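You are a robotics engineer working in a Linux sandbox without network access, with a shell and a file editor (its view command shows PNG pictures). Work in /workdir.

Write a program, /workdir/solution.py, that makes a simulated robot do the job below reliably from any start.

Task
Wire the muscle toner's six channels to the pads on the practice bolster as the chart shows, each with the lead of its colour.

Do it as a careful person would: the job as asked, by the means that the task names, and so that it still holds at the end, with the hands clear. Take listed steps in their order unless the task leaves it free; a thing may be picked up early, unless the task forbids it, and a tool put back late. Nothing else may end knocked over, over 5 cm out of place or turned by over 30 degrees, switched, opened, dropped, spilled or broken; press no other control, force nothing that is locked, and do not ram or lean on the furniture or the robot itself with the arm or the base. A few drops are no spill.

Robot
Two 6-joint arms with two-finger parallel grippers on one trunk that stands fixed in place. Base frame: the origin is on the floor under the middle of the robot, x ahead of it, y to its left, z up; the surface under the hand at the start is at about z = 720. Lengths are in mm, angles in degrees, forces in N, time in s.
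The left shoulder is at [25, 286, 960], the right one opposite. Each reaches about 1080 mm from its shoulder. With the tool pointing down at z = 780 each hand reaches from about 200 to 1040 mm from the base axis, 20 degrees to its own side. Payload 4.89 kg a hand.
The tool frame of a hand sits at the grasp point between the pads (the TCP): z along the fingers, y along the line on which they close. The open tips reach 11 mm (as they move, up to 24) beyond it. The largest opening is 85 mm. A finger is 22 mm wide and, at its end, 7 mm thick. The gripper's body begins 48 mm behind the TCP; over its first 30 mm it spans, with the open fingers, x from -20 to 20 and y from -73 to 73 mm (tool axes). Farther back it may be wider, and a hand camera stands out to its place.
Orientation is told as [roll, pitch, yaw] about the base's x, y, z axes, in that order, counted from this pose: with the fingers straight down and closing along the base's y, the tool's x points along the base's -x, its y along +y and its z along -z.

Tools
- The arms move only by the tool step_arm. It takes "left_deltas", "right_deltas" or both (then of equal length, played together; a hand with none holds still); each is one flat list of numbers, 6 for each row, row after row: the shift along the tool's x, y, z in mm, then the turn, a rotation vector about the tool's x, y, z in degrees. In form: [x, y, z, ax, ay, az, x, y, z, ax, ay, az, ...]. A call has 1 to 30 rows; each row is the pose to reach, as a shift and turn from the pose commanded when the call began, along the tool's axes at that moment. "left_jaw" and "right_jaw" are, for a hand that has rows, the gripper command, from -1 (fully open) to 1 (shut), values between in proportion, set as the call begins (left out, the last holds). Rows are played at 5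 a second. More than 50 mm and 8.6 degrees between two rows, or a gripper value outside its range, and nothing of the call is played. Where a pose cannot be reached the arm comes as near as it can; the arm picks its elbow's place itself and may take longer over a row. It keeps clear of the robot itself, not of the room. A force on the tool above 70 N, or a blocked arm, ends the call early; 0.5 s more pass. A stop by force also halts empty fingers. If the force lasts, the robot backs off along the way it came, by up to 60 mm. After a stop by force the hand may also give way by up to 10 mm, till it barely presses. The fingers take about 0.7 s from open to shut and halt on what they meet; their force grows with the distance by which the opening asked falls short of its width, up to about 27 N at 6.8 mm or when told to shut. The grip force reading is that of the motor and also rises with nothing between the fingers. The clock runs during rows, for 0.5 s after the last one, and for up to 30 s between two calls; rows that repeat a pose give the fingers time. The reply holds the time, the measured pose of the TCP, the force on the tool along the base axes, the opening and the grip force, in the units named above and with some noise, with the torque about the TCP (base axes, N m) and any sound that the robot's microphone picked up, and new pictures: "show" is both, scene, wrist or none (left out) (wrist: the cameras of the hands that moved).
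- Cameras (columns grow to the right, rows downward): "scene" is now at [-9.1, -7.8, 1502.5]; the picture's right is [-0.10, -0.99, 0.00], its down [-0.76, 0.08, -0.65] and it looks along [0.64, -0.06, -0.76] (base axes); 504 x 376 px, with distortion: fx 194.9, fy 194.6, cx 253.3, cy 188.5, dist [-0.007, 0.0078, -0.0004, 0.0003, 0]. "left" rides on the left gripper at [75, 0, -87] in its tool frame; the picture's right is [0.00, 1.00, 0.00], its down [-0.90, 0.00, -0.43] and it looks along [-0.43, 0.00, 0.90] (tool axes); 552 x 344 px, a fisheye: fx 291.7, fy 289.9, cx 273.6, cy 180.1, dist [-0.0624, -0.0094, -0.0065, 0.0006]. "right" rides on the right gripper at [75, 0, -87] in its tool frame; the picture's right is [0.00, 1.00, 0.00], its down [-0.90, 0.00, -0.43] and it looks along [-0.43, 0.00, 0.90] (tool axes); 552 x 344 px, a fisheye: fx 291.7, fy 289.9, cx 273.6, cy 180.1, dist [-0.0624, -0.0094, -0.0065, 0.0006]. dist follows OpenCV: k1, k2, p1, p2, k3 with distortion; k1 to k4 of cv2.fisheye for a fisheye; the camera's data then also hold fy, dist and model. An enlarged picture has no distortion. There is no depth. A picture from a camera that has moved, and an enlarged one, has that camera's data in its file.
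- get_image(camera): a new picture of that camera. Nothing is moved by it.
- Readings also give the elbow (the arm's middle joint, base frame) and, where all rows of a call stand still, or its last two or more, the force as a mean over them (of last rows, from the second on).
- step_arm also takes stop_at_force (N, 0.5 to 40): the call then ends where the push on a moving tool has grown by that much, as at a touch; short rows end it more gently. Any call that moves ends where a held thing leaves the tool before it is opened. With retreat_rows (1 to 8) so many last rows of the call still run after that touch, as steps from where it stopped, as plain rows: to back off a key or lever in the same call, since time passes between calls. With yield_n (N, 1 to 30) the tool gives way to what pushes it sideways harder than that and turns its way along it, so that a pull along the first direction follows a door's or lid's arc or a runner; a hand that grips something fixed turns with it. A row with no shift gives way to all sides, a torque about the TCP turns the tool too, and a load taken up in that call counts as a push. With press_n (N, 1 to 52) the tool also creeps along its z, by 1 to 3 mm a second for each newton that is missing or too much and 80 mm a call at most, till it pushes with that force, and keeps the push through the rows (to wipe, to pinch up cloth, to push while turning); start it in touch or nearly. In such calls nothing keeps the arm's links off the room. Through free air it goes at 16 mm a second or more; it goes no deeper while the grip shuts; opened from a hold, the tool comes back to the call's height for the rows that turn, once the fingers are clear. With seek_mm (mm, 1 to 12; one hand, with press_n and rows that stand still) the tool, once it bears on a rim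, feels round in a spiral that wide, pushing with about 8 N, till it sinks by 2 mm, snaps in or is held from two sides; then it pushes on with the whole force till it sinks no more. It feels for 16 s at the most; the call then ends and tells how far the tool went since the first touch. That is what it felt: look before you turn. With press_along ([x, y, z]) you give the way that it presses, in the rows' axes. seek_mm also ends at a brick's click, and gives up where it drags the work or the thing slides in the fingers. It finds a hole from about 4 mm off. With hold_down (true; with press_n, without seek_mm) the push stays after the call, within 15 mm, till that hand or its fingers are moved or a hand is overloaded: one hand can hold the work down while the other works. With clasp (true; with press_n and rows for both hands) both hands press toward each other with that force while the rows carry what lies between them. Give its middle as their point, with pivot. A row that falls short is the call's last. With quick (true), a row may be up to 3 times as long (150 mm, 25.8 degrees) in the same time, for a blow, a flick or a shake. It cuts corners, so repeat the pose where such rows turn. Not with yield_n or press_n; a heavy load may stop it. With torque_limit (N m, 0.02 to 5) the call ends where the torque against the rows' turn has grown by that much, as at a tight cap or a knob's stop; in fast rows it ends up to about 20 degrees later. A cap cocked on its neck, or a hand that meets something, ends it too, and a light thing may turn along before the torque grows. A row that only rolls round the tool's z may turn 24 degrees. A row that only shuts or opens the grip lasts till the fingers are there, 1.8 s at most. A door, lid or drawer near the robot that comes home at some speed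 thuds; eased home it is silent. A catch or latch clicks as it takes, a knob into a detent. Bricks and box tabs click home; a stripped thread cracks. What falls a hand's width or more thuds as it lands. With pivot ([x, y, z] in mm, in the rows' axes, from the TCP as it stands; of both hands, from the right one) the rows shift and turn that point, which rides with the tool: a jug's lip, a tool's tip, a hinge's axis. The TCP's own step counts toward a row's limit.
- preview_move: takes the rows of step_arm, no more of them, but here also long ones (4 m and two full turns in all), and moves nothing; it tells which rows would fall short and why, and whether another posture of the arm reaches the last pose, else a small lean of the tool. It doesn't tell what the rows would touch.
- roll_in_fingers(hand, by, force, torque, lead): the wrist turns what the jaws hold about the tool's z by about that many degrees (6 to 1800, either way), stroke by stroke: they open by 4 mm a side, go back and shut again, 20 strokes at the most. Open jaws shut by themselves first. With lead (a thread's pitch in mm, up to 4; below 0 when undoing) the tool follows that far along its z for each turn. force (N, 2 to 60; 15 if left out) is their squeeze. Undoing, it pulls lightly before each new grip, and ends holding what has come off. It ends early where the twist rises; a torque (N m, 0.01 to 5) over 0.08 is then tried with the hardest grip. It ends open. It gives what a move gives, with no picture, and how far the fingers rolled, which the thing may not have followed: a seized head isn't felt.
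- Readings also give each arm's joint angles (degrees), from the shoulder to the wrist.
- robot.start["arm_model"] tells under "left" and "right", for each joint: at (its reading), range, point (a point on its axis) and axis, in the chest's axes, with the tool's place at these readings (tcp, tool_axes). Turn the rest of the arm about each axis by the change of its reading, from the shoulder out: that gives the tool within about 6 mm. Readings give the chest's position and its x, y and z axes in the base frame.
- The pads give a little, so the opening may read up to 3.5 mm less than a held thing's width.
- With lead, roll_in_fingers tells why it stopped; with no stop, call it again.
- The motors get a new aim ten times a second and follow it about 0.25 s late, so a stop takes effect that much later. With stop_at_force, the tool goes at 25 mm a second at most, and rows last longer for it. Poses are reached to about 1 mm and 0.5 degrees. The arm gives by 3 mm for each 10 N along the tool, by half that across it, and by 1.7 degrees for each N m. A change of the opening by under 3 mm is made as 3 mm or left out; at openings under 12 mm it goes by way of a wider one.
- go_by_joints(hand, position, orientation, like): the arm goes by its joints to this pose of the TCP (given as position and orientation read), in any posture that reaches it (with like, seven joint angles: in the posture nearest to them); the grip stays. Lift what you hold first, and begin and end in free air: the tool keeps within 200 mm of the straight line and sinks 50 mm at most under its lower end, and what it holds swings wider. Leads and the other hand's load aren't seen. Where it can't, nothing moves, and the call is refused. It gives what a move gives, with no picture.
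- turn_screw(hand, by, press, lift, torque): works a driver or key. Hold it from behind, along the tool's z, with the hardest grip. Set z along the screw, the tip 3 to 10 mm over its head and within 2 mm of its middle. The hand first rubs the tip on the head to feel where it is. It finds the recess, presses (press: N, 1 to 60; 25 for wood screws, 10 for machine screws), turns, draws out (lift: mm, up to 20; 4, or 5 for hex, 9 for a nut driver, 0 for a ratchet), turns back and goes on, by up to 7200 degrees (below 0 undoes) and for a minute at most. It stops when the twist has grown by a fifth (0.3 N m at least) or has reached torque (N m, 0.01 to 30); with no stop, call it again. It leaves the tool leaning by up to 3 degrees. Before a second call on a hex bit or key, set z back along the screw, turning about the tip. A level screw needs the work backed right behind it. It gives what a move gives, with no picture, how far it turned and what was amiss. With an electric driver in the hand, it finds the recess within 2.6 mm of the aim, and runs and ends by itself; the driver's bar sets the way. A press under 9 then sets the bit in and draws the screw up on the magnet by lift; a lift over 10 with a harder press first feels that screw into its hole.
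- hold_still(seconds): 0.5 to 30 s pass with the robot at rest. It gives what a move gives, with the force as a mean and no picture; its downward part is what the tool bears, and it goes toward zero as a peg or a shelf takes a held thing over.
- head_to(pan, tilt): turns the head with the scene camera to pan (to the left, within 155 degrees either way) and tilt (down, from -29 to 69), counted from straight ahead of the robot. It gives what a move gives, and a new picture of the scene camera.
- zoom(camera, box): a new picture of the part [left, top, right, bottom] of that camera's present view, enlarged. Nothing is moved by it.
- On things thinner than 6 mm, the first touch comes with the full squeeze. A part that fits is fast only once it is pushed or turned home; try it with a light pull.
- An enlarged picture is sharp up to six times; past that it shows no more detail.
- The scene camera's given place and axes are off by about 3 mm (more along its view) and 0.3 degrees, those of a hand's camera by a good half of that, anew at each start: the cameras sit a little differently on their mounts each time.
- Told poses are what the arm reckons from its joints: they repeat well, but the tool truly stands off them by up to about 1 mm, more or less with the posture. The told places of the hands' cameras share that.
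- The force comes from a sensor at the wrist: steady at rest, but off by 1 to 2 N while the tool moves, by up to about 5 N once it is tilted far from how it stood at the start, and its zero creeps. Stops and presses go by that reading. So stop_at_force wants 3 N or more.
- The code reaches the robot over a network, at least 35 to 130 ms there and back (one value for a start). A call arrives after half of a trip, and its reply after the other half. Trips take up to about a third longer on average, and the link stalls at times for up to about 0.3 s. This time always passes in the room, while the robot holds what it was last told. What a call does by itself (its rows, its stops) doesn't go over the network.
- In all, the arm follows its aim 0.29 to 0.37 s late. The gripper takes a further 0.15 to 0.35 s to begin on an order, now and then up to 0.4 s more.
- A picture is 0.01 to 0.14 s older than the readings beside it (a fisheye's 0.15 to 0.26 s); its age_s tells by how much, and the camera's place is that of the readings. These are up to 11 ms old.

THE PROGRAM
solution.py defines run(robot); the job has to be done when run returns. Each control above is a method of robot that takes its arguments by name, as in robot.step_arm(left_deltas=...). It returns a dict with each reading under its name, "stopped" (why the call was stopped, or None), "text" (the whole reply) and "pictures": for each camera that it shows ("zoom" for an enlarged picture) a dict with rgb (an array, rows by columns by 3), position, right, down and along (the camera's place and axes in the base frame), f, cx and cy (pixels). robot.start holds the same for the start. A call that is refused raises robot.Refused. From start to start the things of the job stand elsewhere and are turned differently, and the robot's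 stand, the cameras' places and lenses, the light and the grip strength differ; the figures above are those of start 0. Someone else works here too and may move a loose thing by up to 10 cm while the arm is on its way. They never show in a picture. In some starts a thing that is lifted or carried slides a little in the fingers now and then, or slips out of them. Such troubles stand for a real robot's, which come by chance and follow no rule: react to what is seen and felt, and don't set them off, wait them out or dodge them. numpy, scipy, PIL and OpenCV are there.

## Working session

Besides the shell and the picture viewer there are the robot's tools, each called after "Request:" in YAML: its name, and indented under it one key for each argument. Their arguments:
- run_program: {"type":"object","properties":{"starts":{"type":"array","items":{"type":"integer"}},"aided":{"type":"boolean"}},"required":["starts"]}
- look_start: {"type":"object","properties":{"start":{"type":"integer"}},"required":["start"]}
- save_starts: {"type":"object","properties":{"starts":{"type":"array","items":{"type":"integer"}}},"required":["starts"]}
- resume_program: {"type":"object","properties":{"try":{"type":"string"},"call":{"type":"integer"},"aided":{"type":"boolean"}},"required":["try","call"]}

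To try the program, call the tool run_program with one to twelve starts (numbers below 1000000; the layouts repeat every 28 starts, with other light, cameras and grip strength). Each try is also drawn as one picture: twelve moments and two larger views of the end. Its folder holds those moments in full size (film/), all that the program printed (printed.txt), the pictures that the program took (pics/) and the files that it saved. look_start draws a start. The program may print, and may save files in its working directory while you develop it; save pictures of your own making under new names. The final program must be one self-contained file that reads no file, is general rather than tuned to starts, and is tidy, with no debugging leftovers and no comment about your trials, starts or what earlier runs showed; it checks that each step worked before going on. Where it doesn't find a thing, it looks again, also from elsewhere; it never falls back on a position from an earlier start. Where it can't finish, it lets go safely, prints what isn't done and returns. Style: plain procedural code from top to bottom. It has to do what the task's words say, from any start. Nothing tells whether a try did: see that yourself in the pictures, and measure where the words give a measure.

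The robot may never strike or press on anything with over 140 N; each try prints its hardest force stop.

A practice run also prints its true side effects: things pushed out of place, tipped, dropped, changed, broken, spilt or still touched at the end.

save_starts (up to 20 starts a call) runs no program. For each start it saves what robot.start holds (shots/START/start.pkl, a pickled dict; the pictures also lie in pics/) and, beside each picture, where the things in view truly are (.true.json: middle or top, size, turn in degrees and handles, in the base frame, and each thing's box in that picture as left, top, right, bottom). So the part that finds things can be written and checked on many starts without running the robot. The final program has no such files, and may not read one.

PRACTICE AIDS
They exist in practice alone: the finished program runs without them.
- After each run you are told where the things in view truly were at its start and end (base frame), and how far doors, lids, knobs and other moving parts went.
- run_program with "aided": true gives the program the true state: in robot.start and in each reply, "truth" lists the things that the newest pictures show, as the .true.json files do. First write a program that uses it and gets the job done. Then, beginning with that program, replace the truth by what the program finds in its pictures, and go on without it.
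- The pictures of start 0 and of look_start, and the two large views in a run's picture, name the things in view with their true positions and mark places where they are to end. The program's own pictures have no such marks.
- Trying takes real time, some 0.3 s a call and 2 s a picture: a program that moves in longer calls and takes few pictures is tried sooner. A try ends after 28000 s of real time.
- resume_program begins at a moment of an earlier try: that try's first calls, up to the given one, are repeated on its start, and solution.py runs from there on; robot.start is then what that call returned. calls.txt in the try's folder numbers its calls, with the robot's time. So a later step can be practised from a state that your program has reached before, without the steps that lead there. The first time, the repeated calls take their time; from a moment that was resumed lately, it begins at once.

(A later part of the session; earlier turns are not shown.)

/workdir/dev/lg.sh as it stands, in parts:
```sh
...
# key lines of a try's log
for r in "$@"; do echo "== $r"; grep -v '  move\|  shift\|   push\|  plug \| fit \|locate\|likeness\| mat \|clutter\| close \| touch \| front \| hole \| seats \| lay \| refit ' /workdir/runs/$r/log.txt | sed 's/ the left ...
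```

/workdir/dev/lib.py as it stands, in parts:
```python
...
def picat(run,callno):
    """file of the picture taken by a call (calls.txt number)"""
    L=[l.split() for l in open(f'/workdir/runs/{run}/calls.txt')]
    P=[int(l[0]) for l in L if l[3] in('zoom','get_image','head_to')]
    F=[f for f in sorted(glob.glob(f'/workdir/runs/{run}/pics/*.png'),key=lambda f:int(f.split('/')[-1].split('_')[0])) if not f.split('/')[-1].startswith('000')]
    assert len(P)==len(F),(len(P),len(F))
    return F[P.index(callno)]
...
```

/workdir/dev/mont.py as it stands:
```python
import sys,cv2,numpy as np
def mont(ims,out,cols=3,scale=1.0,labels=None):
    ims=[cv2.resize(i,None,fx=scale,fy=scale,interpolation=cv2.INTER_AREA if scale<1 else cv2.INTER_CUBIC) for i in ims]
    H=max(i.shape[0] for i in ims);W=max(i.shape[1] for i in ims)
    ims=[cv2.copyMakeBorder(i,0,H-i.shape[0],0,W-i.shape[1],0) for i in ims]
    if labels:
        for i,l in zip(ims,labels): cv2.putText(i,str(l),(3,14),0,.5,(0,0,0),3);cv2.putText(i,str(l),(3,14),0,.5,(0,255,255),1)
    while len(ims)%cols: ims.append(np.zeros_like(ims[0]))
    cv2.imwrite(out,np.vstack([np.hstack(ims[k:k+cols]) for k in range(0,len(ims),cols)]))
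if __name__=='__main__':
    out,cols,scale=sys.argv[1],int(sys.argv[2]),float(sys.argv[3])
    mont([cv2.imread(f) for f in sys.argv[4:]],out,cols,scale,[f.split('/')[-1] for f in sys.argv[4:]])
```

```bash
cd /workdir && for r in runs/04[89]_start* runs/05[12]_start* runs/066_start*; do n=$(grep -c ' HOME .* 0.0 w' $r/log.txt); if [ $n -gt 0 ]; then echo "== $r  (max of snapped: $(grep ' HOME .* 1.0 w' $r/log.txt | python -c "
import sys,re
print([max([int(x) for x in re.findall(r' (-?\d+),-?\d+,',l)]) for l in sys.stdin])"))"; grep 'START\|HOME\|GRIP' $r/log.txt | grep -B2 -A1 ' HOME .* 0.0 w' | sed 's/ the left tool went.*//; s/ offset.*//; s/^[0-9]*#//' | cut -c1-200; fi; done | grep -v '^--' | head -230
```

```text
== runs/048_start28  (max of snapped: [15, 13, 14, 12, 13, 18, 19, 20, 2, 22, 22])
51 GRIP pin 8.3 tilt 0.0
61 START blue toner depth 7.81 u 0.69 z 0.55 snap 0.0
66 HOME toner -64.5 0.0 w 12.0 2,-3,-1/7.8 8,1,0/7.8 16,4,2/7.8 22,5,2/7.9 24,2,2/9.3 19,0,-3/13.0
97 GRIP pin 8.5 tilt 0.0
== runs/048_start35  (max of snapped: [16, 14, 17, 19, 17, 16, 21, 12, 25, 13, 22])
54 GRIP pin 8.1 tilt 0.0
64 START green toner depth 6.59 u -0.54 z 0.57 snap 0.0
69 HOME toner 21.5 0.0 w 12.0 2,-2,-1/6.6 8,1,1/6.6 15,2,2/6.9 21,3,4/7.2 26,3,2/8.0 27,1,-2/11.8
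77 HOME toner 21.5 1.0 w 6.5 1,-3,0/7.8 8,-0,1/7.7 14,0,1/7.6 16,-1,1/9.3
167 GRIP pin 8.1 tilt 0.0
177 START red toner depth 9.88 u -0.42 z 0.37 snap 0.0
181 HOME toner -107.5 0.0 w 12.0 2,-2,-0/9.9 9,2,0/9.9 16,5,1/10.0 17,2,0/13.0 17,-2,-0/15.1
192 HOME toner -107.5 1.0 w 6.8 1,-3,0/9.4 1,0,1/12.9 6,-1,2/12.4 13,0,2/12.4 14,-1,2/13.5 17,1,1/15.4
647 GRIP pin 8.7 tilt 0.0
654 START purple toner depth 8.96 u 0.66 z -1.04 snap 0.0
658 HOME toner 64.5 0.0 w 12.0 2,-1,-0/9.0 9,1,2/8.9 14,1,2/9.3 14,3,1/11.3 15,2,2/13.8
666 HOME toner 64.5 0.0 w 6.8 -3,1,0/11.1 5,1,1/11.1 13,2,1/11.1 14,1,0/13.0
670 HOME toner 64.5 0.0 w 10.0 -1,1,-0/13.0 2,0,-0/17.3 9,1,0/17.5
698 GRIP pin 8.7 tilt 0.0
== runs/048_start38  (max of snapped: [-1, 20, 2, 2, 25, 20, 2, 14, 21, 15, 14, 39])
568 GRIP pin 8.5 tilt 0.0
578 START orange bolster depth 10.55 u 0.33 z -0.21 snap 0.0
584 HOME bolster 23.0 0.0 w 11.9 2,0,1/10.6 9,-1,2/10.5 14,-0,2/10.6 22,-0,3/10.9 27,-0,2/11.7 28,-0,3/13.6 29,-1,2/15.7
598 HOME bolster 23.0 1.0 w 7.9 1,0,1/13.3 6,0,2/13.3 14,0,2/13.2 21,0,2/13.5 25,0,2/14.7 28,1,4/16.9 33,1,4/17.1 39,2,4/17.3 39,-0,3/19.8
== runs/048_start44  (max of snapped: [20, 9, 2, 16, 10, 17, 12, 21, 19, 18, 16, 2])
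408 START orange bolster depth -4.89 u 3.89 z -2.4 snap 0.0
411 START orange bolster depth 3.14 u -0.95 z 1.93 snap 0.0
415 HOME bolster 23.0 0.0 w 12.0 2,0,2/3.1 10,1,4/3.3 14,1,2/3.5 23,1,3/3.5 29,-0,2/3.8
425 HOME bolster 23.0 1.0 w 6.0 2,-0,0/3.7 6,0,-0/3.6 14,0,2/3.6 19,-0,1/4.7 19,0,0/7.5 21,0,0/8.7
== runs/048_start45  (max of snapped: [13, 19, 1, 20, 23, 21, 20, 11, 1, 17, 18, 22])
283 GRIP pin 8.5 tilt 0.0
293 START orange bolster depth 7.81 u 0.66 z 0.76 snap 0.0
297 HOME bolster 23.0 0.0 w 12.0 1,-0,1/7.8 11,0,2/7.8 16,-1,2/8.0 23,0,3/8.1 29,-1,4/8.3
306 HOME bolster 23.0 1.0 w 7.6 1,1,0/10.1 8,2,1/10.1 13,1,1/10.2 21,1,2/10.9 19,0,0/14.5
489 GRIP pin 8.3 tilt 0.0
499 START yellow bolster depth 7.91 u 0.05 z 0.56 snap 0.0
503 HOME bolster 69.0 0.0 w 12.0 2,0,2/7.9 7,-2,0/7.8 14,1,2/7.8 24,2,4/8.0 29,-0,5/8.2
512 HOME bolster 69.0 1.0 w 7.6 1,0,-0/9.6 9,-0,1/9.7 16,1,1/9.7 16,1,-1/12.8 17,-1,0/14.3
== runs/048_start47  (max of snapped: [12, 11, 21, 15, 12, 12, 2, 21, 13, 23, 13, 18])
452 GRIP pin 3.1 tilt 15.71
465 START red bolster depth 6.37 u -0.16 z 0.88 snap 0.0
469 HOME bolster -23.0 0.0 w 12.0 3,0,-0/6.4 9,-1,1/6.4 16,1,-0/6.4 25,1,1/6.5 30,0,1/6.8
482 HOME bolster -23.0 1.0 w 8.0 0,-0,-0/6.0 3,1,-0/7.9 12,-1,1/8.0 17,0,0/8.2 17,-0,0/10.9 20,1,0/12.8 21,0,1/14.5 17,-2,-0/18.2
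== runs/049_start31  (max of snapped: [15, 13, 33, 22, 15, 17, 18, 19, 22, 14, 26, 21])
461 GRIP pin 7.9 tilt 0.0
472 START green toner depth 8.71 u 0.36 z -0.03 snap 0.0
476 HOME toner 21.5 0.0 w 12.0 2,-0,0/8.7 9,1,3/8.7 17,1,2/8.8 22,3,2/10.3 30,6,1/11.6
484 HOME toner 21.5 1.0 w 6.8 1,-0,1/9.8 7,-1,1/9.8 14,-0,1/9.9 15,1,1/12.3
598 GRIP pin 7.9 tilt 0.0
609 START red toner depth 9.13 u -1.01 z -0.86 snap 0.0
614 HOME toner -107.5 0.0 w 12.0 2,-1,0/9.1 11,2,2/9.2 15,2,3/9.4 23,6,2/9.7 25,3,3/13.4 25,1,-3/17.3
625 HOME toner -107.5 1.0 w 2.9 0,0,-0/9.0 7,0,-0/9.5 10,0,0/9.9 17,-0,0/10.7 18,0,0/12.5
720 GRIP pin 10.5 tilt -5.43
732 START purple toner depth 8.31 u 0.04 z -2.26 snap 0.0
736 HOME toner 64.5 0.0 w 12.0 3,2,2/8.3 12,3,2/8.4 20,4,2/8.6 26,3,4/9.1 36,4,2/9.5
746 HOME toner 64.5 1.0 w 8.0 1,0,1/10.3 4,1,1/10.4 12,1,1/10.4 16,-0,0/11.1 22,0,0/12.0 17,1,1/16.2
== runs/049_start33  (max of snapped: [22, 2, 11, 17, 13, 24, 10, 16, 20, 22, 24, 20])
178 GRIP pin 6.5 tilt 6.0
190 START red bolster depth 8.24 u -0.37 z -0.08 snap 0.0
194 HOME bolster -23.0 0.0 w 12.2 4,-0,1/8.2 13,1,2/8.2 16,0,2/8.6 22,-1,2/9.0 29,1,4/9.1
203 HOME bolster -23.0 1.0 w 6.8 -3,-2,0/10.1 5,-0,1/9.9 14,1,1/10.0 14,-0,0/11.8 17,0,1/14.1
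450 GRIP pin 7.9 tilt 0.0
461 START yellow toner depth 8.76 u 0.77 z -0.18 snap 0.0
466 HOME toner -21.5 0.0 w 12.2 1,1,1/8.8 8,3,2/8.8 14,2,0/8.8 18,2,3/9.6 24,3,2/10.0 29,4,2/10.1
476 HOME toner -21.5 1.0 w 6.5 2,-1,0/9.0 9,1,2/9.0 14,1,1/9.0 20,1,1/8.8 19,-0,0/12.1
== runs/049_start34  (max of snapped: [19, 20, 21, 21, 16, 23, 23, 23, 17, 12, 18, 19])
470 GRIP pin 8.1 tilt 0.0
481 START yellow toner depth 8.58 u 0.34 z 0.5 snap 0.0
485 HOME toner -21.5 0.0 w 12.4 2,-1,0/8.6 8,3,2/8.5 16,3,3/8.6 22,2,0/8.6 28,4,2/8.7
494 HOME toner -21.5 1.0 w 7.7 -3,0,0/10.4 3,1,1/10.4 11,2,1/10.1 17,2,0/10.2 15,0,0/12.8
624 GRIP pin 8.5 tilt 0.0
636 START purple bolster depth 7.49 u 0.12 z 0.16 snap 0.0
640 HOME bolster 115.0 0.0 w 12.1 2,-0,2/7.5 11,1,1/7.5 15,1,2/7.6 24,1,4/7.9 28,-1,3/8.2
650 HOME bolster 115.0 1.0 w 7.1 2,0,0/7.9 12,-0,0/7.9 19,0,2/8.2 17,-0,-1/10.6 18,-0,0/12.7
== runs/049_start36  (max of snapped: [24, 11, 17, 17, 17, 0, 2, 17, 26, 16, 21, 16])
265 GRIP pin 8.3 tilt 0.0
276 START red toner depth 8.25 u 0.16 z -0.14 snap 0.0
281 HOME toner -107.5 0.0 w 11.9 1,-2,0/8.3 7,2,1/8.3 15,4,2/8.6 22,4,3/8.7 25,3,3/9.9 22,0,0/15.4
290 HOME toner -107.5 1.0 w 6.3 -1,-2,-0/7.9 8,0,0/7.8 16,1,1/7.9 17,-0,2/9.9
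== runs/051_start30  (max of snapped: [17, 16, 13, 20, 20, 22, 19, 16, 14, 23, 16, 9])
99 GRIP pin 8.7 tilt 0.0
109 START green bolster depth 9.3 u 0.74 z 0.16 snap 0.0
113 HOME bolster -69.0 0.0 w 11.8 2,-1,-0/9.3 11,0,1/9.3 15,1,2/9.4 24,2,4/9.4 28,1,3/9.6
123 HOME bolster -69.0 1.0 w 7.0 1,0,-0/10.1 8,3,1/10.1 15,2,1/10.2 15,0,0/12.0 16,-1,0/14.1
== runs/051_start39  (max of snapped: [18, 19, 26, 14, 18, 10, 27, 20, 26, 19, 15, 13])
55 GRIP pin 8.3 tilt 0.0
67 START blue toner depth 9.16 u 0.14 z 0.11 snap 0.0
71 HOME toner -64.5 0.0 w 12.2 4,2,0/9.2 10,4,1/9.2 17,4,1/9.2 22,3,3/9.2 17,-2,-1/16.0
81 HOME toner -64.5 1.0 w 7.0 1,-6,-0/9.9 4,-4,0/11.2 4,-3,2/14.2 10,-1,1/14.2 17,0,1/14.4 18,-0,1/16.3
523 GRIP pin 4.7 tilt 11.14
534 START yellow bolster depth 6.34 u -0.28 z 0.91 snap 0.0
538 HOME bolster 69.0 0.0 w 12.2 3,-0,1/6.3 9,1,3/6.4 15,-1,3/6.6 22,1,3/6.7 31,1,4/6.8
548 HOME bolster 69.0 1.0 w 7.7 -2,-1,0/8.6 8,1,2/8.5 13,-1,2/8.6 19,-0,3/9.2 19,-1,0/12.1 19,-1,0/13.5
== runs/051_start40  (max of snapped: [20, 14, 16, 10, 18, 19, 15, 17, 26, 13, 27, 11])
257 GRIP pin 7.9 tilt 0.0
268 START blue toner depth 7.13 u 0.61 z 1.37 snap 0.0
273 HOME toner -64.5 0.0 w 12.0 2,-1,-0/7.1 8,2,2/7.1 16,5,3/7.2 22,3,3/7.2 20,3,1/11.3 25,-0,-1/13.5
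283 HOME toner -64.5 1.0 w 7.2 -0,-5,1/8.8 3,-4,1/10.2 4,-4,1/12.3 12,-1,1/12.2 17,1,1/12.2 18,-0,2/15.0
366 GRIP pin 10.7 tilt -6.0
379 START orange toner depth 7.96 u 0.5 z -1.14 snap 0.0
383 HOME toner 107.5 0.0 w 12.0 -1,-2,-0/8.0 6,0,1/8.0 15,2,3/8.9 21,1,3/9.3 29,6,1/9.9
393 HOME toner 107.5 1.0 w 7.7 -3,0,0/9.3 4,-0,2/9.3 11,1,1/9.3 14,0,1/10.5 15,0,0/12.8
== runs/051_start42  (max of snapped: [9, 19, 19, 1, 19, 15, 16, 27, 23, 1])
62 START green toner depth 3.97 u -0.56 z 1.1 snap 0.0
65 START green toner depth 6.63 u -0.4 z 1.51 snap 0.0
69 HOME toner 21.5 0.0 w 12.0 -0,1,-0/6.6 11,3,1/6.7 18,3,2/7.0 22,4,2/7.4 30,3,1/8.1
77 HOME toner 21.5 1.0 w 12.0 1,-1,1/9.2 7,1,1/9.2 9,0,1/10.1 9,-1,1/12.5
263 GRIP pin 8.3 tilt 0.0
274 START red toner depth 6.41 u 0.3 z 0.59 snap 0.0
278 HOME toner -107.5 0.0 w 12.4 0,-0,1/6.4 8,3,1/6.4 13,4,2/6.5 20,6,4/9.7 16,-1,-2/11.9
289 HOME toner -107.5 1.0 w 6.9 1,-1,0/6.8 6,-0,1/6.7 12,1,1/6.7 17,2,0/7.6 19,-0,0/9.1 18,-1,0/12.1
374 GRIP pin 8.1 tilt 0.0
384 START orange toner depth 5.89 u -0.49 z 1.03 snap 0.0
389 HOME toner 107.5 0.0 w 12.4 1,-2,-0/5.9 8,1,2/5.9 15,1,2/6.6 19,2,3/7.8 25,2,2/7.8 30,3,1/9.5
398 HOME toner 107.5 1.0 w 7.1 1,-2,0/5.6 7,0,0/5.6 15,1,1/5.9 16,-0,1/8.4
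485 GRIP pin 9.7 tilt 0.0
495 START yellow toner depth 9.29 u -0.58 z -1.49 snap 0.0
500 HOME toner -21.5 0.0 w 12.0 0,-2,-0/9.3 8,3,1/9.4 20,8,6/9.9 15,-0,-3/11.4 24,4,1/13.4 26,-1,2/15.2
532 GRIP pin 8.1 tilt 0.0
586 GRIP pin 8.5 tilt 0.0
596 START purple toner depth 7.38 u 0.61 z 0.7 snap 0.0
601 HOME toner 64.5 0.0 w 12.0 2,-0,1/7.4 10,2,2/7.3 14,2,3/7.8 18,4,4/9.9 23,3,0/10.4 30,4,1/10.8
632 GRIP pin 8.7 tilt 0.0
== runs/051_start43  (max of snapped: [15, 20, 28, 17, 18, 19, 18, 14, 20, 14, 23, 20])
197 GRIP pin 8.7 tilt 0.0
207 START green bolster depth 7.5 u -0.07 z 0.11 snap 0.0
212 HOME bolster -69.0 0.0 w 12.1 2,-0,0/7.5 10,1,2/7.5 14,0,4/7.8 20,0,4/8.6 27,1,4/8.8 21,-1,-2/12.7
220 HOME bolster -69.0 1.0 w 6.4 1,0,0/9.3 8,-1,2/9.2 13,1,1/9.3 17,1,1/11.0
420 GRIP pin 5.3 tilt 9.43
431 START red bolster depth 6.42 u 0.14 z 0.38 snap 0.0
436 HOME bolster -23.0 0.0 w 12.1 2,0,1/6.4 11,1,3/6.5 14,1,3/6.8 18,-1,2/7.8 28,1,3/7.8 33,-0,1/8.1
444 HOME bolster -23.0 1.0 w 6.8 1,1,0/8.3 6,1,1/8.3 13,0,1/8.6 14,-1,0/10.5
== runs/052_start58  (max of snapped: [17, 19, 9, 14, 15, 21, 1, 15, 1, 25, 18, 12])
266 GRIP pin 8.7 tilt 0.0
278 START red toner depth 10.23 u -0.41 z -0.84 snap 0.0
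283 HOME toner -107.5 0.0 w 12.0 1,-1,-0/10.2 8,3,1/10.2 13,3,2/10.5 17,3,3/11.3 18,2,0/13.5 17,-1,1/15.5
293 HOME toner -107.5 1.0 w 6.3 -1,-0,-0/10.9 2,-1,0/12.7 9,0,1/12.7 15,0,1/12.9 15,-0,0/14.9
323 GRIP pin 8.5 tilt 0.0
334 START red bolster depth 7.2 u 0.01 z 0.01 snap 0.0
339 HOME bolster -23.0 0.0 w 12.0 2,1,1/7.2 8,0,2/7.2 15,0,4/7.7 20,1,3/7.7 24,1,3/9.3 21,0,-0/13.2
348 HOME bolster -23.0 1.0 w 6.3 -0,-0,0/8.8 4,-0,1/10.7 10,0,0/10.8 16,0,0/11.1 21,0,-0/12.8
== runs/052_start68  (max of snapped: [17, 27, 24, 11, 17, 15, 14, 13, 18, 18, 25, 14])
156 GRIP pin 10.1 tilt -4.29
167 START blue toner depth 8.94 u -0.76 z -2.12 snap 0.0
171 HOME toner -64.5 0.0 w 12.0 1,-1,0/8.9 7,1,-2/9.0 18,6,2/9.2 20,6,4/11.6 24,3,-0/13.9
181 HOME toner -64.5 1.0 w 6.7 -0,-1,0/9.9 9,1,1/9.9 14,1,1/10.0 19,1,-0/11.0 24,1,-0/11.8 19,-1,-0/15.7
271 GRIP pin 8.5 tilt 0.0
283 START red toner depth 8.35 u -0.89 z -1.36 snap 0.0
288 HOME toner -107.5 0.0 w 12.0 2,-1,1/8.4 8,3,2/8.4 13,3,2/8.7 18,4,2/9.5 18,3,1/11.8 19,1,1/13.7
297 HOME toner -107.5 1.0 w 6.3 0,-1,-0/9.2 4,-0,0/10.0 9,-0,1/10.0 16,0,0/10.4 17,2,0/11.4
580 GRIP pin 8.7 tilt 0.0
590 START purple toner depth 8.12 u 0.26 z -0.12 snap 0.0
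594 HOME toner 64.5 0.0 w 12.0 1,-1,-1/8.1 9,2,1/8.1 15,2,3/8.5 20,1,2/8.9 28,4,3/9.0
604 HOME toner 64.5 1.0 w 7.1 -3,0,0/8.6 6,3,0/8.6 12,2,1/8.8 19,1,1/8.8 25,1,2/9.2 20,1,0/13.3
== runs/052_start69  (max of snapped: [11, 27, 15, 20, 20, 15, 18, 26, 14, 26, 19, 15])
146 GRIP pin 8.1 tilt 0.0
156 START red toner depth 6.74 u -0.01 z 1.82 snap 0.0
160 HOME toner -107.5 0.0 w 11.9 5,1,2/6.7 7,2,0/6.8 18,6,2/6.8 23,2,-1/9.0 26,6,3/13.6
168 HOME toner -107.5 1.0 w 4.8 0,-4,-0/6.9 8,-0,0/7.2 14,-1,0/7.2 15,-1,0/9.3
461 GRIP pin 8.1 tilt 0.0
473 START yellow toner depth 7.58 u 0.04 z 1.17 snap 0.0
477 HOME toner -21.5 0.0 w 11.9 3,-1,-0/7.6 12,2,2/7.6 18,2,3/7.6 22,4,-4/8.7 26,4,2/13.7
486 HOME toner -21.5 1.0 w 6.5 -0,-4,-0/7.7 3,-2,0/9.3 4,-3,0/11.0 13,-0,1/11.0 14,-0,0/12.9
== runs/052_start70  (max of snapped: [18, 1, 12, 21, 1, 17, 15, 24, 11, 14, 19, 1])
184 GRIP pin 8.5 tilt 0.0
194 START blue bolster depth 7.92 u 1.39 z 0.34 snap 0.0
199 HOME bolster -115.0 0.0 w 11.9 1,-1,-0/7.9 9,0,2/7.9 14,1,2/8.0 20,1,3/9.1 26,2,4/9.2 29,0,2/10.5
208 HOME bolster -115.0 1.0 w 6.9 1,-0,-0/10.7 6,1,0/10.7 15,1,2/10.7 21,1,1/10.7 17,-0,-0/14.5
== runs/052_start87  (max of snapped: [9, 1, 10, 27, 19, 26, 24, 19, 17, 26, 22, 17])
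586 GRIP pin 7.9 tilt 0.0
598 START purple toner depth 7.5 u -0.03 z 1.22 snap 0.0
602 HOME toner 64.5 0.0 w 11.9 1,-1,-0/7.5 11,1,0/7.5 15,3,3/7.9 21,2,2/7.9 30,2,4/8.0
611 HOME toner 64.5 1.0 w 5.9 0,-0,0/7.5 3,0,0/9.0 11,2,1/9.0 14,0,2/10.0 17,1,1/11.2
744 GRIP pin 8.5 tilt 0.0
754 START orange bolster depth 8.44 u 0.74 z 0.9 snap 0.0
758 HOME bolster 23.0 0.0 w 12.4 1,-0,1/8.4 11,1,3/8.5 17,0,2/8.5 25,1,3/8.6 31,-0,3/8.9
768 HOME bolster 23.0 1.0 w 7.3 -0,-0,-1/8.2 4,1,-0/9.3 6,1,1/11.3 12,0,0/11.4 15,0,0/13.4 17,1,1/15.3
== runs/066_start51  (max of snapped: [25, 17, 19, 18, 21, 19, 14, 2, 23, 13, 19])
171 GRIP pin 8.1 tilt 0.0
181 START green toner depth 6.36 u -0.52 z 1.21 snap 0.0
186 HOME toner 21.5 0.0 w 12.4 1,-1,0/6.4 7,2,2/6.4 12,2,3/6.6 20,4,3/7.0 23,2,2/7.9 23,2,-2/11.2
217 GRIP pin 8.5 tilt 0.0
388 GRIP pin 8.3 tilt 0.0
398 START red toner depth 8.23 u -1.58 z -0.92 snap 0.0
404 HOME toner -107.5 0.0 w 12.1 1,-0,0/8.2 7,3,1/8.3 13,4,1/8.3 19,6,2/8.7 19,3,2/10.9 21,1,0/12.1 15,-4,-0/17.8
413 HOME toner -107.5 1.0 w 4.7 0,-3,-0/10.2 5,-1,0/11.5 7,-2,0/12.8 13,0,0/12.8 18,-0,0/13.3 19,-1,0/15.6
== runs/066_start71  (max of snapped: [30, 18, 1, 23, 23, 24, 16, 20, 15, 19, 26, 14])
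823 GRIP pin 7.7 tilt 0.0
835 START blue toner depth 8.86 u -0.72 z -1.2 snap 0.0
840 HOME toner -64.5 0.0 w 12.0 1,-2,-0/8.9 9,3,2/8.9 16,3,3/8.8 24,5,2/8.9 24,1,2/11.0 24,-0,-2/15.7
848 HOME toner -64.5 1.0 w 7.1 -2,-4,-0/9.9 6,-1,0/9.8 13,0,1/10.2 15,0,0/11.8
877 GRIP pin 3.7 tilt 14.0
888 START blue bolster depth 4.1 u -0.89 z 2.97 snap 0.0
894 HOME bolster -115.0 0.0 w 12.4 3,0,1/4.1 9,1,2/4.2 14,1,2/5.0 16,-1,-1/6.0 26,4,5/6.5 25,-1,0/7.3 25,-2,2/10.7
903 HOME bolster -115.0 1.0 w 6.4 -2,-2,-0/6.8 5,0,2/6.6 13,0,2/6.6 19,1,2/7.6 15,-1,-0/11.3
990 GRIP pin 8.1 tilt 0.0
1000 START green bolster depth 8.31 u -0.51 z 0.0 snap 0.0
1004 HOME bolster -69.0 0.0 w 12.0 3,-1,0/8.3 11,1,2/8.4 15,1,3/8.4 23,2,3/8.5 28,1,3/8.6
1012 HOME bolster -69.0 1.0 w 8.1 -2,-1,-0/8.4 7,2,1/8.3 14,1,1/8.3 14,0,1/10.7
== runs/066_start72  (max of snapped: [18, 16, 23, 19, 16, 18, 21, 21, 12, 22, 21, 19, 21])
55 GRIP pin 8.5 tilt 0.0
67 START red toner depth 8.36 u -1.37 z -2.8 snap 0.0
72 HOME toner -107.5 0.0 w 12.0 0,1,0/8.4 7,3,1/8.3 15,5,3/8.5 19,5,3/9.3 14,-2,-0/12.5 16,0,0/14.4
84 HOME toner -107.5 1.0 w 7.5 0,-0,-0/7.8 1,-1,-0/10.4 8,0,-0/10.5 14,1,1/11.1 17,2,2/12.3 18,0,-0/13.9 18,0,0/15.8 16,0,0/19.3
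276 GRIP pin 8.5 tilt 0.0
287 START yellow toner depth 8.01 u -0.05 z -0.36 snap 0.0
292 HOME toner -21.5 0.0 w 12.0 2,-1,0/8.0 7,1,1/8.0 14,3,2/8.3 19,2,3/9.0 24,3,2/9.5 16,-1,-4/14.2
300 HOME toner -21.5 1.0 w 6.3 1,-4,-0/9.1 9,0,0/9.1 15,0,0/9.3 16,-0,1/10.9
429 GRIP pin 8.7 tilt 0.0
439 START purple bolster depth 5.79 u 0.52 z 0.91 snap 0.0
445 HOME bolster 115.0 0.0 w 12.0 2,-0,0/5.8 9,-1,2/5.6 16,1,5/5.9 20,-2,2/6.4 23,-0,1/7.5 27,-0,1/9.5 26,-1,-1/12.3
454 HOME bolster 115.0 1.0 w 7.5 -2,-1,-0/7.9 8,1,2/7.8 14,0,1/7.9 21,1,2/8.2 16,-0,1/12.0
644 GRIP pin 4.5 tilt 11.71
656 START green bolster depth 7.06 u -0.54 z 0.26 snap 0.0
660 HOME bolster -69.0 0.0 w 12.0 2,-0,0/7.1 11,1,1/7.1 16,1,2/7.1 24,2,3/7.2 30,1,2/7.4
674 HOME bolster -69.0 0.0 w 8.1 -3,-0,-0/6.9 6,0,2/6.9 12,-0,1/7.1 17,-1,1/7.5 22,-0,1/8.4 27,-0,1/9.9 27,-0,1/11.3 31,0,2/13.5 30,-0,3/16.7
677 HOME bolster -69.0 0.0 w 9.6 6,-1,-1/16.6
679 HOME bolster -69.0 0.0 w 9.3 3,-1,0/18.5 8,-2,1/18.6
682 HOME bolster -69.0 0.0 w 9.6 1,-1,0/19.7 6,-1,1/20.9
694 GRIP pin 13.9 tilt -12.0
708 START green bolster depth 10.49 u 7.3 z 5.77 snap 0.0
711 START green bolster depth 9.63 u -0.27 z 2.62 snap 0.0
714 HOME bolster -69.0 0.0 w 12.0 2,-0,0/9.6 6,-0,1/9.9 9,1,4/12.2 10,0,7/14.5
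724 HOME bolster -69.0 0.0 w 4.5 0,-0,0/10.0 1,-1,-1/12.5 1,0,-1/14.7 1,0,-0/17.4 1,0,0/19.7 1,-0,-0/21.9 0,0,-0/24.9
782 GRIP pin 8.3 tilt 0.0
828 GRIP pin 8.5 tilt 0.0
839 START green bolster depth 8.17 u -0.41 z -0.11 snap 0.0
845 HOME bolster -69.0 0.0 w 12.0 1,-1,-0/8.2 6,0,1/8.2 16,2,2/8.3 22,1,4/8.5 24,0,2/10.0 25,-2,-0/11.6 26,1,0/13.7
858 HOME bolster -69.0 0.0 w 8.1 -2,1,0/9.4 4,0,1/9.5 13,1,2/9.5 19,1,2/9.7 26,1,1/10.1 28,0,2/11.9 29,-0,1/13.8 27,-2,2/17.2
```

```bash
cd /workdir && sed -n '/#640 /,/#686 /p' runs/066_start72/log.txt | cut -c1-200; grep 'fit bolster' runs/066_start72/log.txt | cut -c1-100; cat > dev/x.py <<'E'
exec(open('/workdir/dev/lib.py').read())
run='066_start72'
L=[l.split() for l in open(f'/workdir/runs/{run}/calls.txt')]
C=[int(l[0]) for l in L if l[3] in('zoom','get_image') and (640<int(l[0])<660 or 824<int(l[0])<845 or 876<int(l[0])<895)]
mont([cv2.imread(picat(run,c)) for c in C],'v/a.png',5,0.7,[str(c) for c in C])
E
python dev/x.py
```

```text
1409#640   move left [703.0, 316.0, 875.0] off [-0.3, 0.1, 0.1] [-0.0, -0.0, -46.0] F [-1.0, 0.8, -0.3] w 12.0 j7 -49.3 
1409#641 refit bolster [690.8, 233.7, -46.4] by [1.0, 3.8, 0.4] score 0.47 0.47
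1412#642   move left [696.0, 328.0, 796.0] off [-0.4, 0.3, -0.4] [-0.0, -0.0, -46.0] F [-0.5, 0.5, -0.4] w 12.0 j7 -50.4 
1412#644 front 0.2 -0.5 score 0.65
1412#644 GRIP pin 4.5 tilt 11.71 offset [-3.8, -0.5, 16.1]
1416#645   move right [644.0, 52.0, 916.0] off [0.0, 0.2, -0.1] [0.0, 60.0, -101.0] F [3.4, -1.9, -1.3] w 9.9 j7 132.3 
1419#646   move right [662.0, 146.0, 826.0] off [0.2, 0.3, 0.3] [-1.0, 60.0, -102.0] F [3.0, -2.2, -1.4] w 9.9 j7 141.5 
1420#647   shift right [-0.0, -0.0, -28.0] at [662.5, 144.9, 809.0] F [2.9, -5.0, 2.9] w 9.9 stopped in row 6 (right hand): the force on the tool changed by as much as was asked; the commanded pose no
1420#647 touch [0.5, -0.9, -1.5]
1423#648   shift right [0.0, 0.0, 0.0] at [662.2, 143.8, 806.8] F [0.9, -7.4, 29.3] w 9.9 
1425#649   shift right [0.0, 0.0, 0.0] at [662.3, 142.9, 806.5] F [0.5, -6.1, 49.7] w 9.9 
1428#650   move left [714.0, 310.0, 792.0] off [0.9, -0.3, -0.8] [0.0, -0.0, -46.0] F [-0.7, 0.5, -0.1] w 12.0 j7 -48.7 
1428#652 hole -0.6 -0.2 contrast 0.45
1429#653   move left [709.0, 316.0, 791.0] off [-0.3, 0.2, 0.5] [0.0, -12.0, -46.0] F [-0.2, 0.2, -0.7] w 12.0 j7 -52.1 
1430#654   shift left [4.7, -3.9, -0.5] at [713.0, 312.0, 789.6] F [-0.6, 0.4, -0.6] w 12.0 
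1432#655   shift left [0.2, -0.1, 0.9] at [713.5, 311.9, 790.7] F [0.0, 0.4, -0.4] w 12.0 
1436#656   shift left [0.0, 0.0, 0.0] at [724.5, 300.9, 791.1] F [-1.4, 1.6, -0.6] w 12.0 the left tool went since the first touch: [4.1, -3.7, 1.0] | stopped in row 2 (left hand): it sank and bears a
1436#656 START green bolster depth 7.06 u -0.54 z 0.26 snap 0.0 the left tool went since the first touch: [4.1, -3.7, 1.0] | stopped in row 2 (left hand): it sank and bears again, or i
1437#657   shift left [1.7, -1.8, 0.0] at [724.6, 300.9, 791.2] F [-8.3, 7.9, 0.5] w 12.0 
1438#658   shift left [1.7, -1.9, 0.2] at [724.6, 300.9, 791.2] F [-12.1, 10.8, 0.9] w 12.0 
1439#659   shift left [1.6, -1.9, 0.2] at [724.8, 300.7, 791.2] F [-18.6, 16.0, 2.3] w 12.0 
1440#660   shift left [1.5, -2.1, 0.4] at [725.0, 300.5, 791.3] F [-21.3, 21.1, 0.8] w 12.0 
1440#660 HOME bolster -69.0 0.0 w 12.0 2,-0,0/7.1 11,1,1/7.1 16,1,2/7.1 24,2,3/7.2 30,1,2/7.4
1441#661   shift left [-3.5, 3.5, 0.2] at [725.1, 300.2, 791.2] F [-7.5, 11.4, -2.2] w 12.0 
1442#662   shift left [-1.2, 1.9, -0.3] at [725.1, 300.2, 791.1] F [-4.2, 6.9, -2.5] w 12.0 
1444#663   shift left [-0.7, 1.1, -0.3] at [725.1, 300.4, 791.0] F [-1.5, 2.4, -3.8] w 12.0 
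1445#664   shift left [0.0, 0.0, 0.0] at [726.1, 299.5, 791.4] F [-0.5, 0.1, -0.8] w 18.0 
1447#665   move left [709.0, 317.0, 790.0] off [-0.6, 0.1, 1.1] [0.0, -0.0, -47.0] F [-0.6, -0.2, -0.3] w 18.0 j7 -49.4 
1449#666   shift left [0.0, 0.0, 0.0] at [708.4, 317.1, 790.7] F [1.9, -2.2, -0.5] w 7.2 
1450#667   shift left [1.8, -1.8, -0.0] at [708.7, 317.3, 789.6] F [-4.6, 3.6, 1.2] w 7.2 
1451#668   shift left [1.7, -1.8, 0.2] at [708.9, 317.1, 788.7] F [-8.8, 9.0, 0.9] w 7.2 
1452#669   shift left [1.8, -1.8, 0.2] at [709.1, 316.6, 788.3] F [-11.6, 12.8, 0.9] w 7.2 
1453#670   shift left [1.8, -1.7, 0.2] at [710.1, 316.3, 788.4] F [-15.9, 16.2, 0.4] w 7.2 
1454#671   shift left [1.7, -1.8, 0.1] at [711.4, 315.4, 788.5] F [-18.8, 19.6, 0.9] w 7.2 
1456#672   shift left [1.8, -1.8, 0.2] at [712.7, 314.7, 788.4] F [-19.3, 19.9, 0.5] w 7.5 
1457#673   shift left [1.8, -1.8, 0.1] at [714.2, 313.1, 788.9] F [-22.0, 22.0, 1.3] w 8.1 
1458#674   shift left [1.7, -1.8, 0.2] at [716.4, 310.7, 789.5] F [-21.3, 22.0, 2.5] w 8.1 
1458#674 HOME bolster -69.0 0.0 w 8.1 -3,-0,-0/6.9 6,0,2/6.9 12,-0,1/7.1 17,-1,1/7.5 22,-0,1/8.4 27,-0,1/9.9 27,-0,1/11.3 31,0,2/13.5 30,-0,3/16.7
1459#675   shift left [-3.4, 3.7, 0.5] at [716.3, 310.7, 789.4] F [-9.4, 11.1, -1.3] w 8.1 
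1460#676   shift left [-1.5, 1.9, -0.2] at [716.1, 310.8, 789.3] F [-2.9, 5.6, -2.7] w 8.1 
1462#677   shift left [0.0, 0.0, 0.0] at [715.9, 310.7, 789.8] F [-3.7, 5.2, -1.6] w 9.6 
1462#677 HOME bolster -69.0 0.0 w 9.6 6,-1,-1/16.6
1464#678 TAP 0.0 [-1.6, 3.0, -0.3] 
1466#679   shift left [1.9, -1.7, 0.0] at [717.6, 309.5, 791.2] F [-4.8, 7.3, 0.8] w 9.3 
1466#679 HOME bolster -69.0 0.0 w 9.3 3,-1,0/18.5 8,-2,1/18.6
1466#680   shift left [-0.7, 1.2, 0.2] at [717.7, 309.6, 791.1] F [-5.0, 5.4, 0.5] w 9.3 
1468#681 TAP 0.0 [-0.6, 0.6, 0.1] 
1470#682   shift left [1.8, -1.8, 0.1] at [719.5, 308.2, 791.4] F [-4.1, 4.8, 0.4] w 9.6 
1470#682 HOME bolster -69.0 0.0 w 9.6 1,-1,0/19.7 6,-1,1/20.9
1471#683 TAP 0.0 [3.5, 1.5, -0.7] 
1473#684   shift left [0.0, 0.0, 0.0] at [720.6, 306.5, 791.6] F [-0.5, 0.3, -0.1] w 17.7 
1475#685   move left [734.0, 293.0, 794.0] off [-0.5, -0.1, 0.0] [0.0, 0.0, -46.0] F [-0.9, 0.5, -0.8] w 17.7 j7 -46.9 
1476#686   shift left [0.0, 0.0, 0.0] at [734.1, 294.0, 793.8] F [0.6, 2.3, -0.6] w 12.3 
53#27 fit bolster [689.1, 229.5, -46.7] by [0.3, 0.3, 0.0] score 0.61
209#98 fit bolster [689.1, 229.2, -46.7] by [0.0, -0.3, 0.0] score 0.61
244#112 refit bolster [689.8, 233.2, -46.1] by [0.8, 4.0, 0.6] score 0.54 0.54
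285#142 fit bolster [689.2, 229.4, -46.7] by [-0.6, -3.8, -0.6] score 0.6
418#198 fit bolster [689.2, 229.4, -46.7] by [0.0, 0.0, 0.0] score 0.59
461#212 refit bolster [689.9, 233.2, -46.1] by [0.8, 3.8, 0.6] score 0.53 0.53
501#241 fit bolster [689.0, 229.1, -46.7] by [-0.9, -4.1, -0.6] score 0.59
672#313 fit bolster [689.6, 229.4, -46.7] by [0.6, 0.3, 0.0] score 0.59
709#327 refit bolster [689.9, 232.7, -46.0] by [0.2, 3.2, 0.7] score 0.5 0.5
757#358 fit bolster [689.6, 229.6, -46.8] by [-0.3, -3.1, -0.8] score 0.59
897#412 fit bolster [689.6, 229.6, -46.8] by [0.0, 0.0, 0.0] score 0.59
936#426 refit bolster [689.6, 233.3, -46.3] by [0.0, 3.8, 0.6] score 0.51 0.51
993#467 fit bolster [689.6, 229.9, -46.7] by [0.0, -3.4, -0.5] score 0.59
1143#526 fit bolster [689.6, 229.9, -46.7] by [0.0, 0.0, 0.0] score 0.59
1184#540 refit bolster [691.1, 233.4, -46.3] by [1.5, 3.5, 0.4] score 0.47 0.47
1236#572 fit bolster [690.1, 230.2, -46.8] by [-0.9, -3.1, -0.5] score 0.6
1367#627 fit bolster [689.8, 229.9, -46.8] by [-0.3, -0.3, 0.0] score 0.59
1409#641 refit bolster [690.8, 233.7, -46.4] by [1.0, 3.8, 0.4] score 0.47 0.47
1483#691 refit bolster [697.8, 229.7, -48.9] by [7.0, -4.0, -2.5] score 0.48 0.48
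1584#739 fit bolster [696.6, 226.6, -49.1] by [-1.2, -3.1, -0.2] score 0.59
1603#752 fit bolster [696.6, 226.6, -49.1] by [0.0, 0.0, 0.0] score 0.59
1761#811 fit bolster [696.6, 226.6, -49.1] by [0.0, 0.0, 0.0] score 0.59
1802#825 refit bolster [697.6, 229.6, -48.6] by [1.0, 3.0, 0.5] score 0.48 0.48
1882#880 refit bolster [709.6, 222.6, -53.1] by [12.0, -7.0, -4.4] score 0.47 0.47
1968#926 fit bolster [708.3, 219.1, -53.5] by [-1.2, -3.4, -0.5] score 0.57
```

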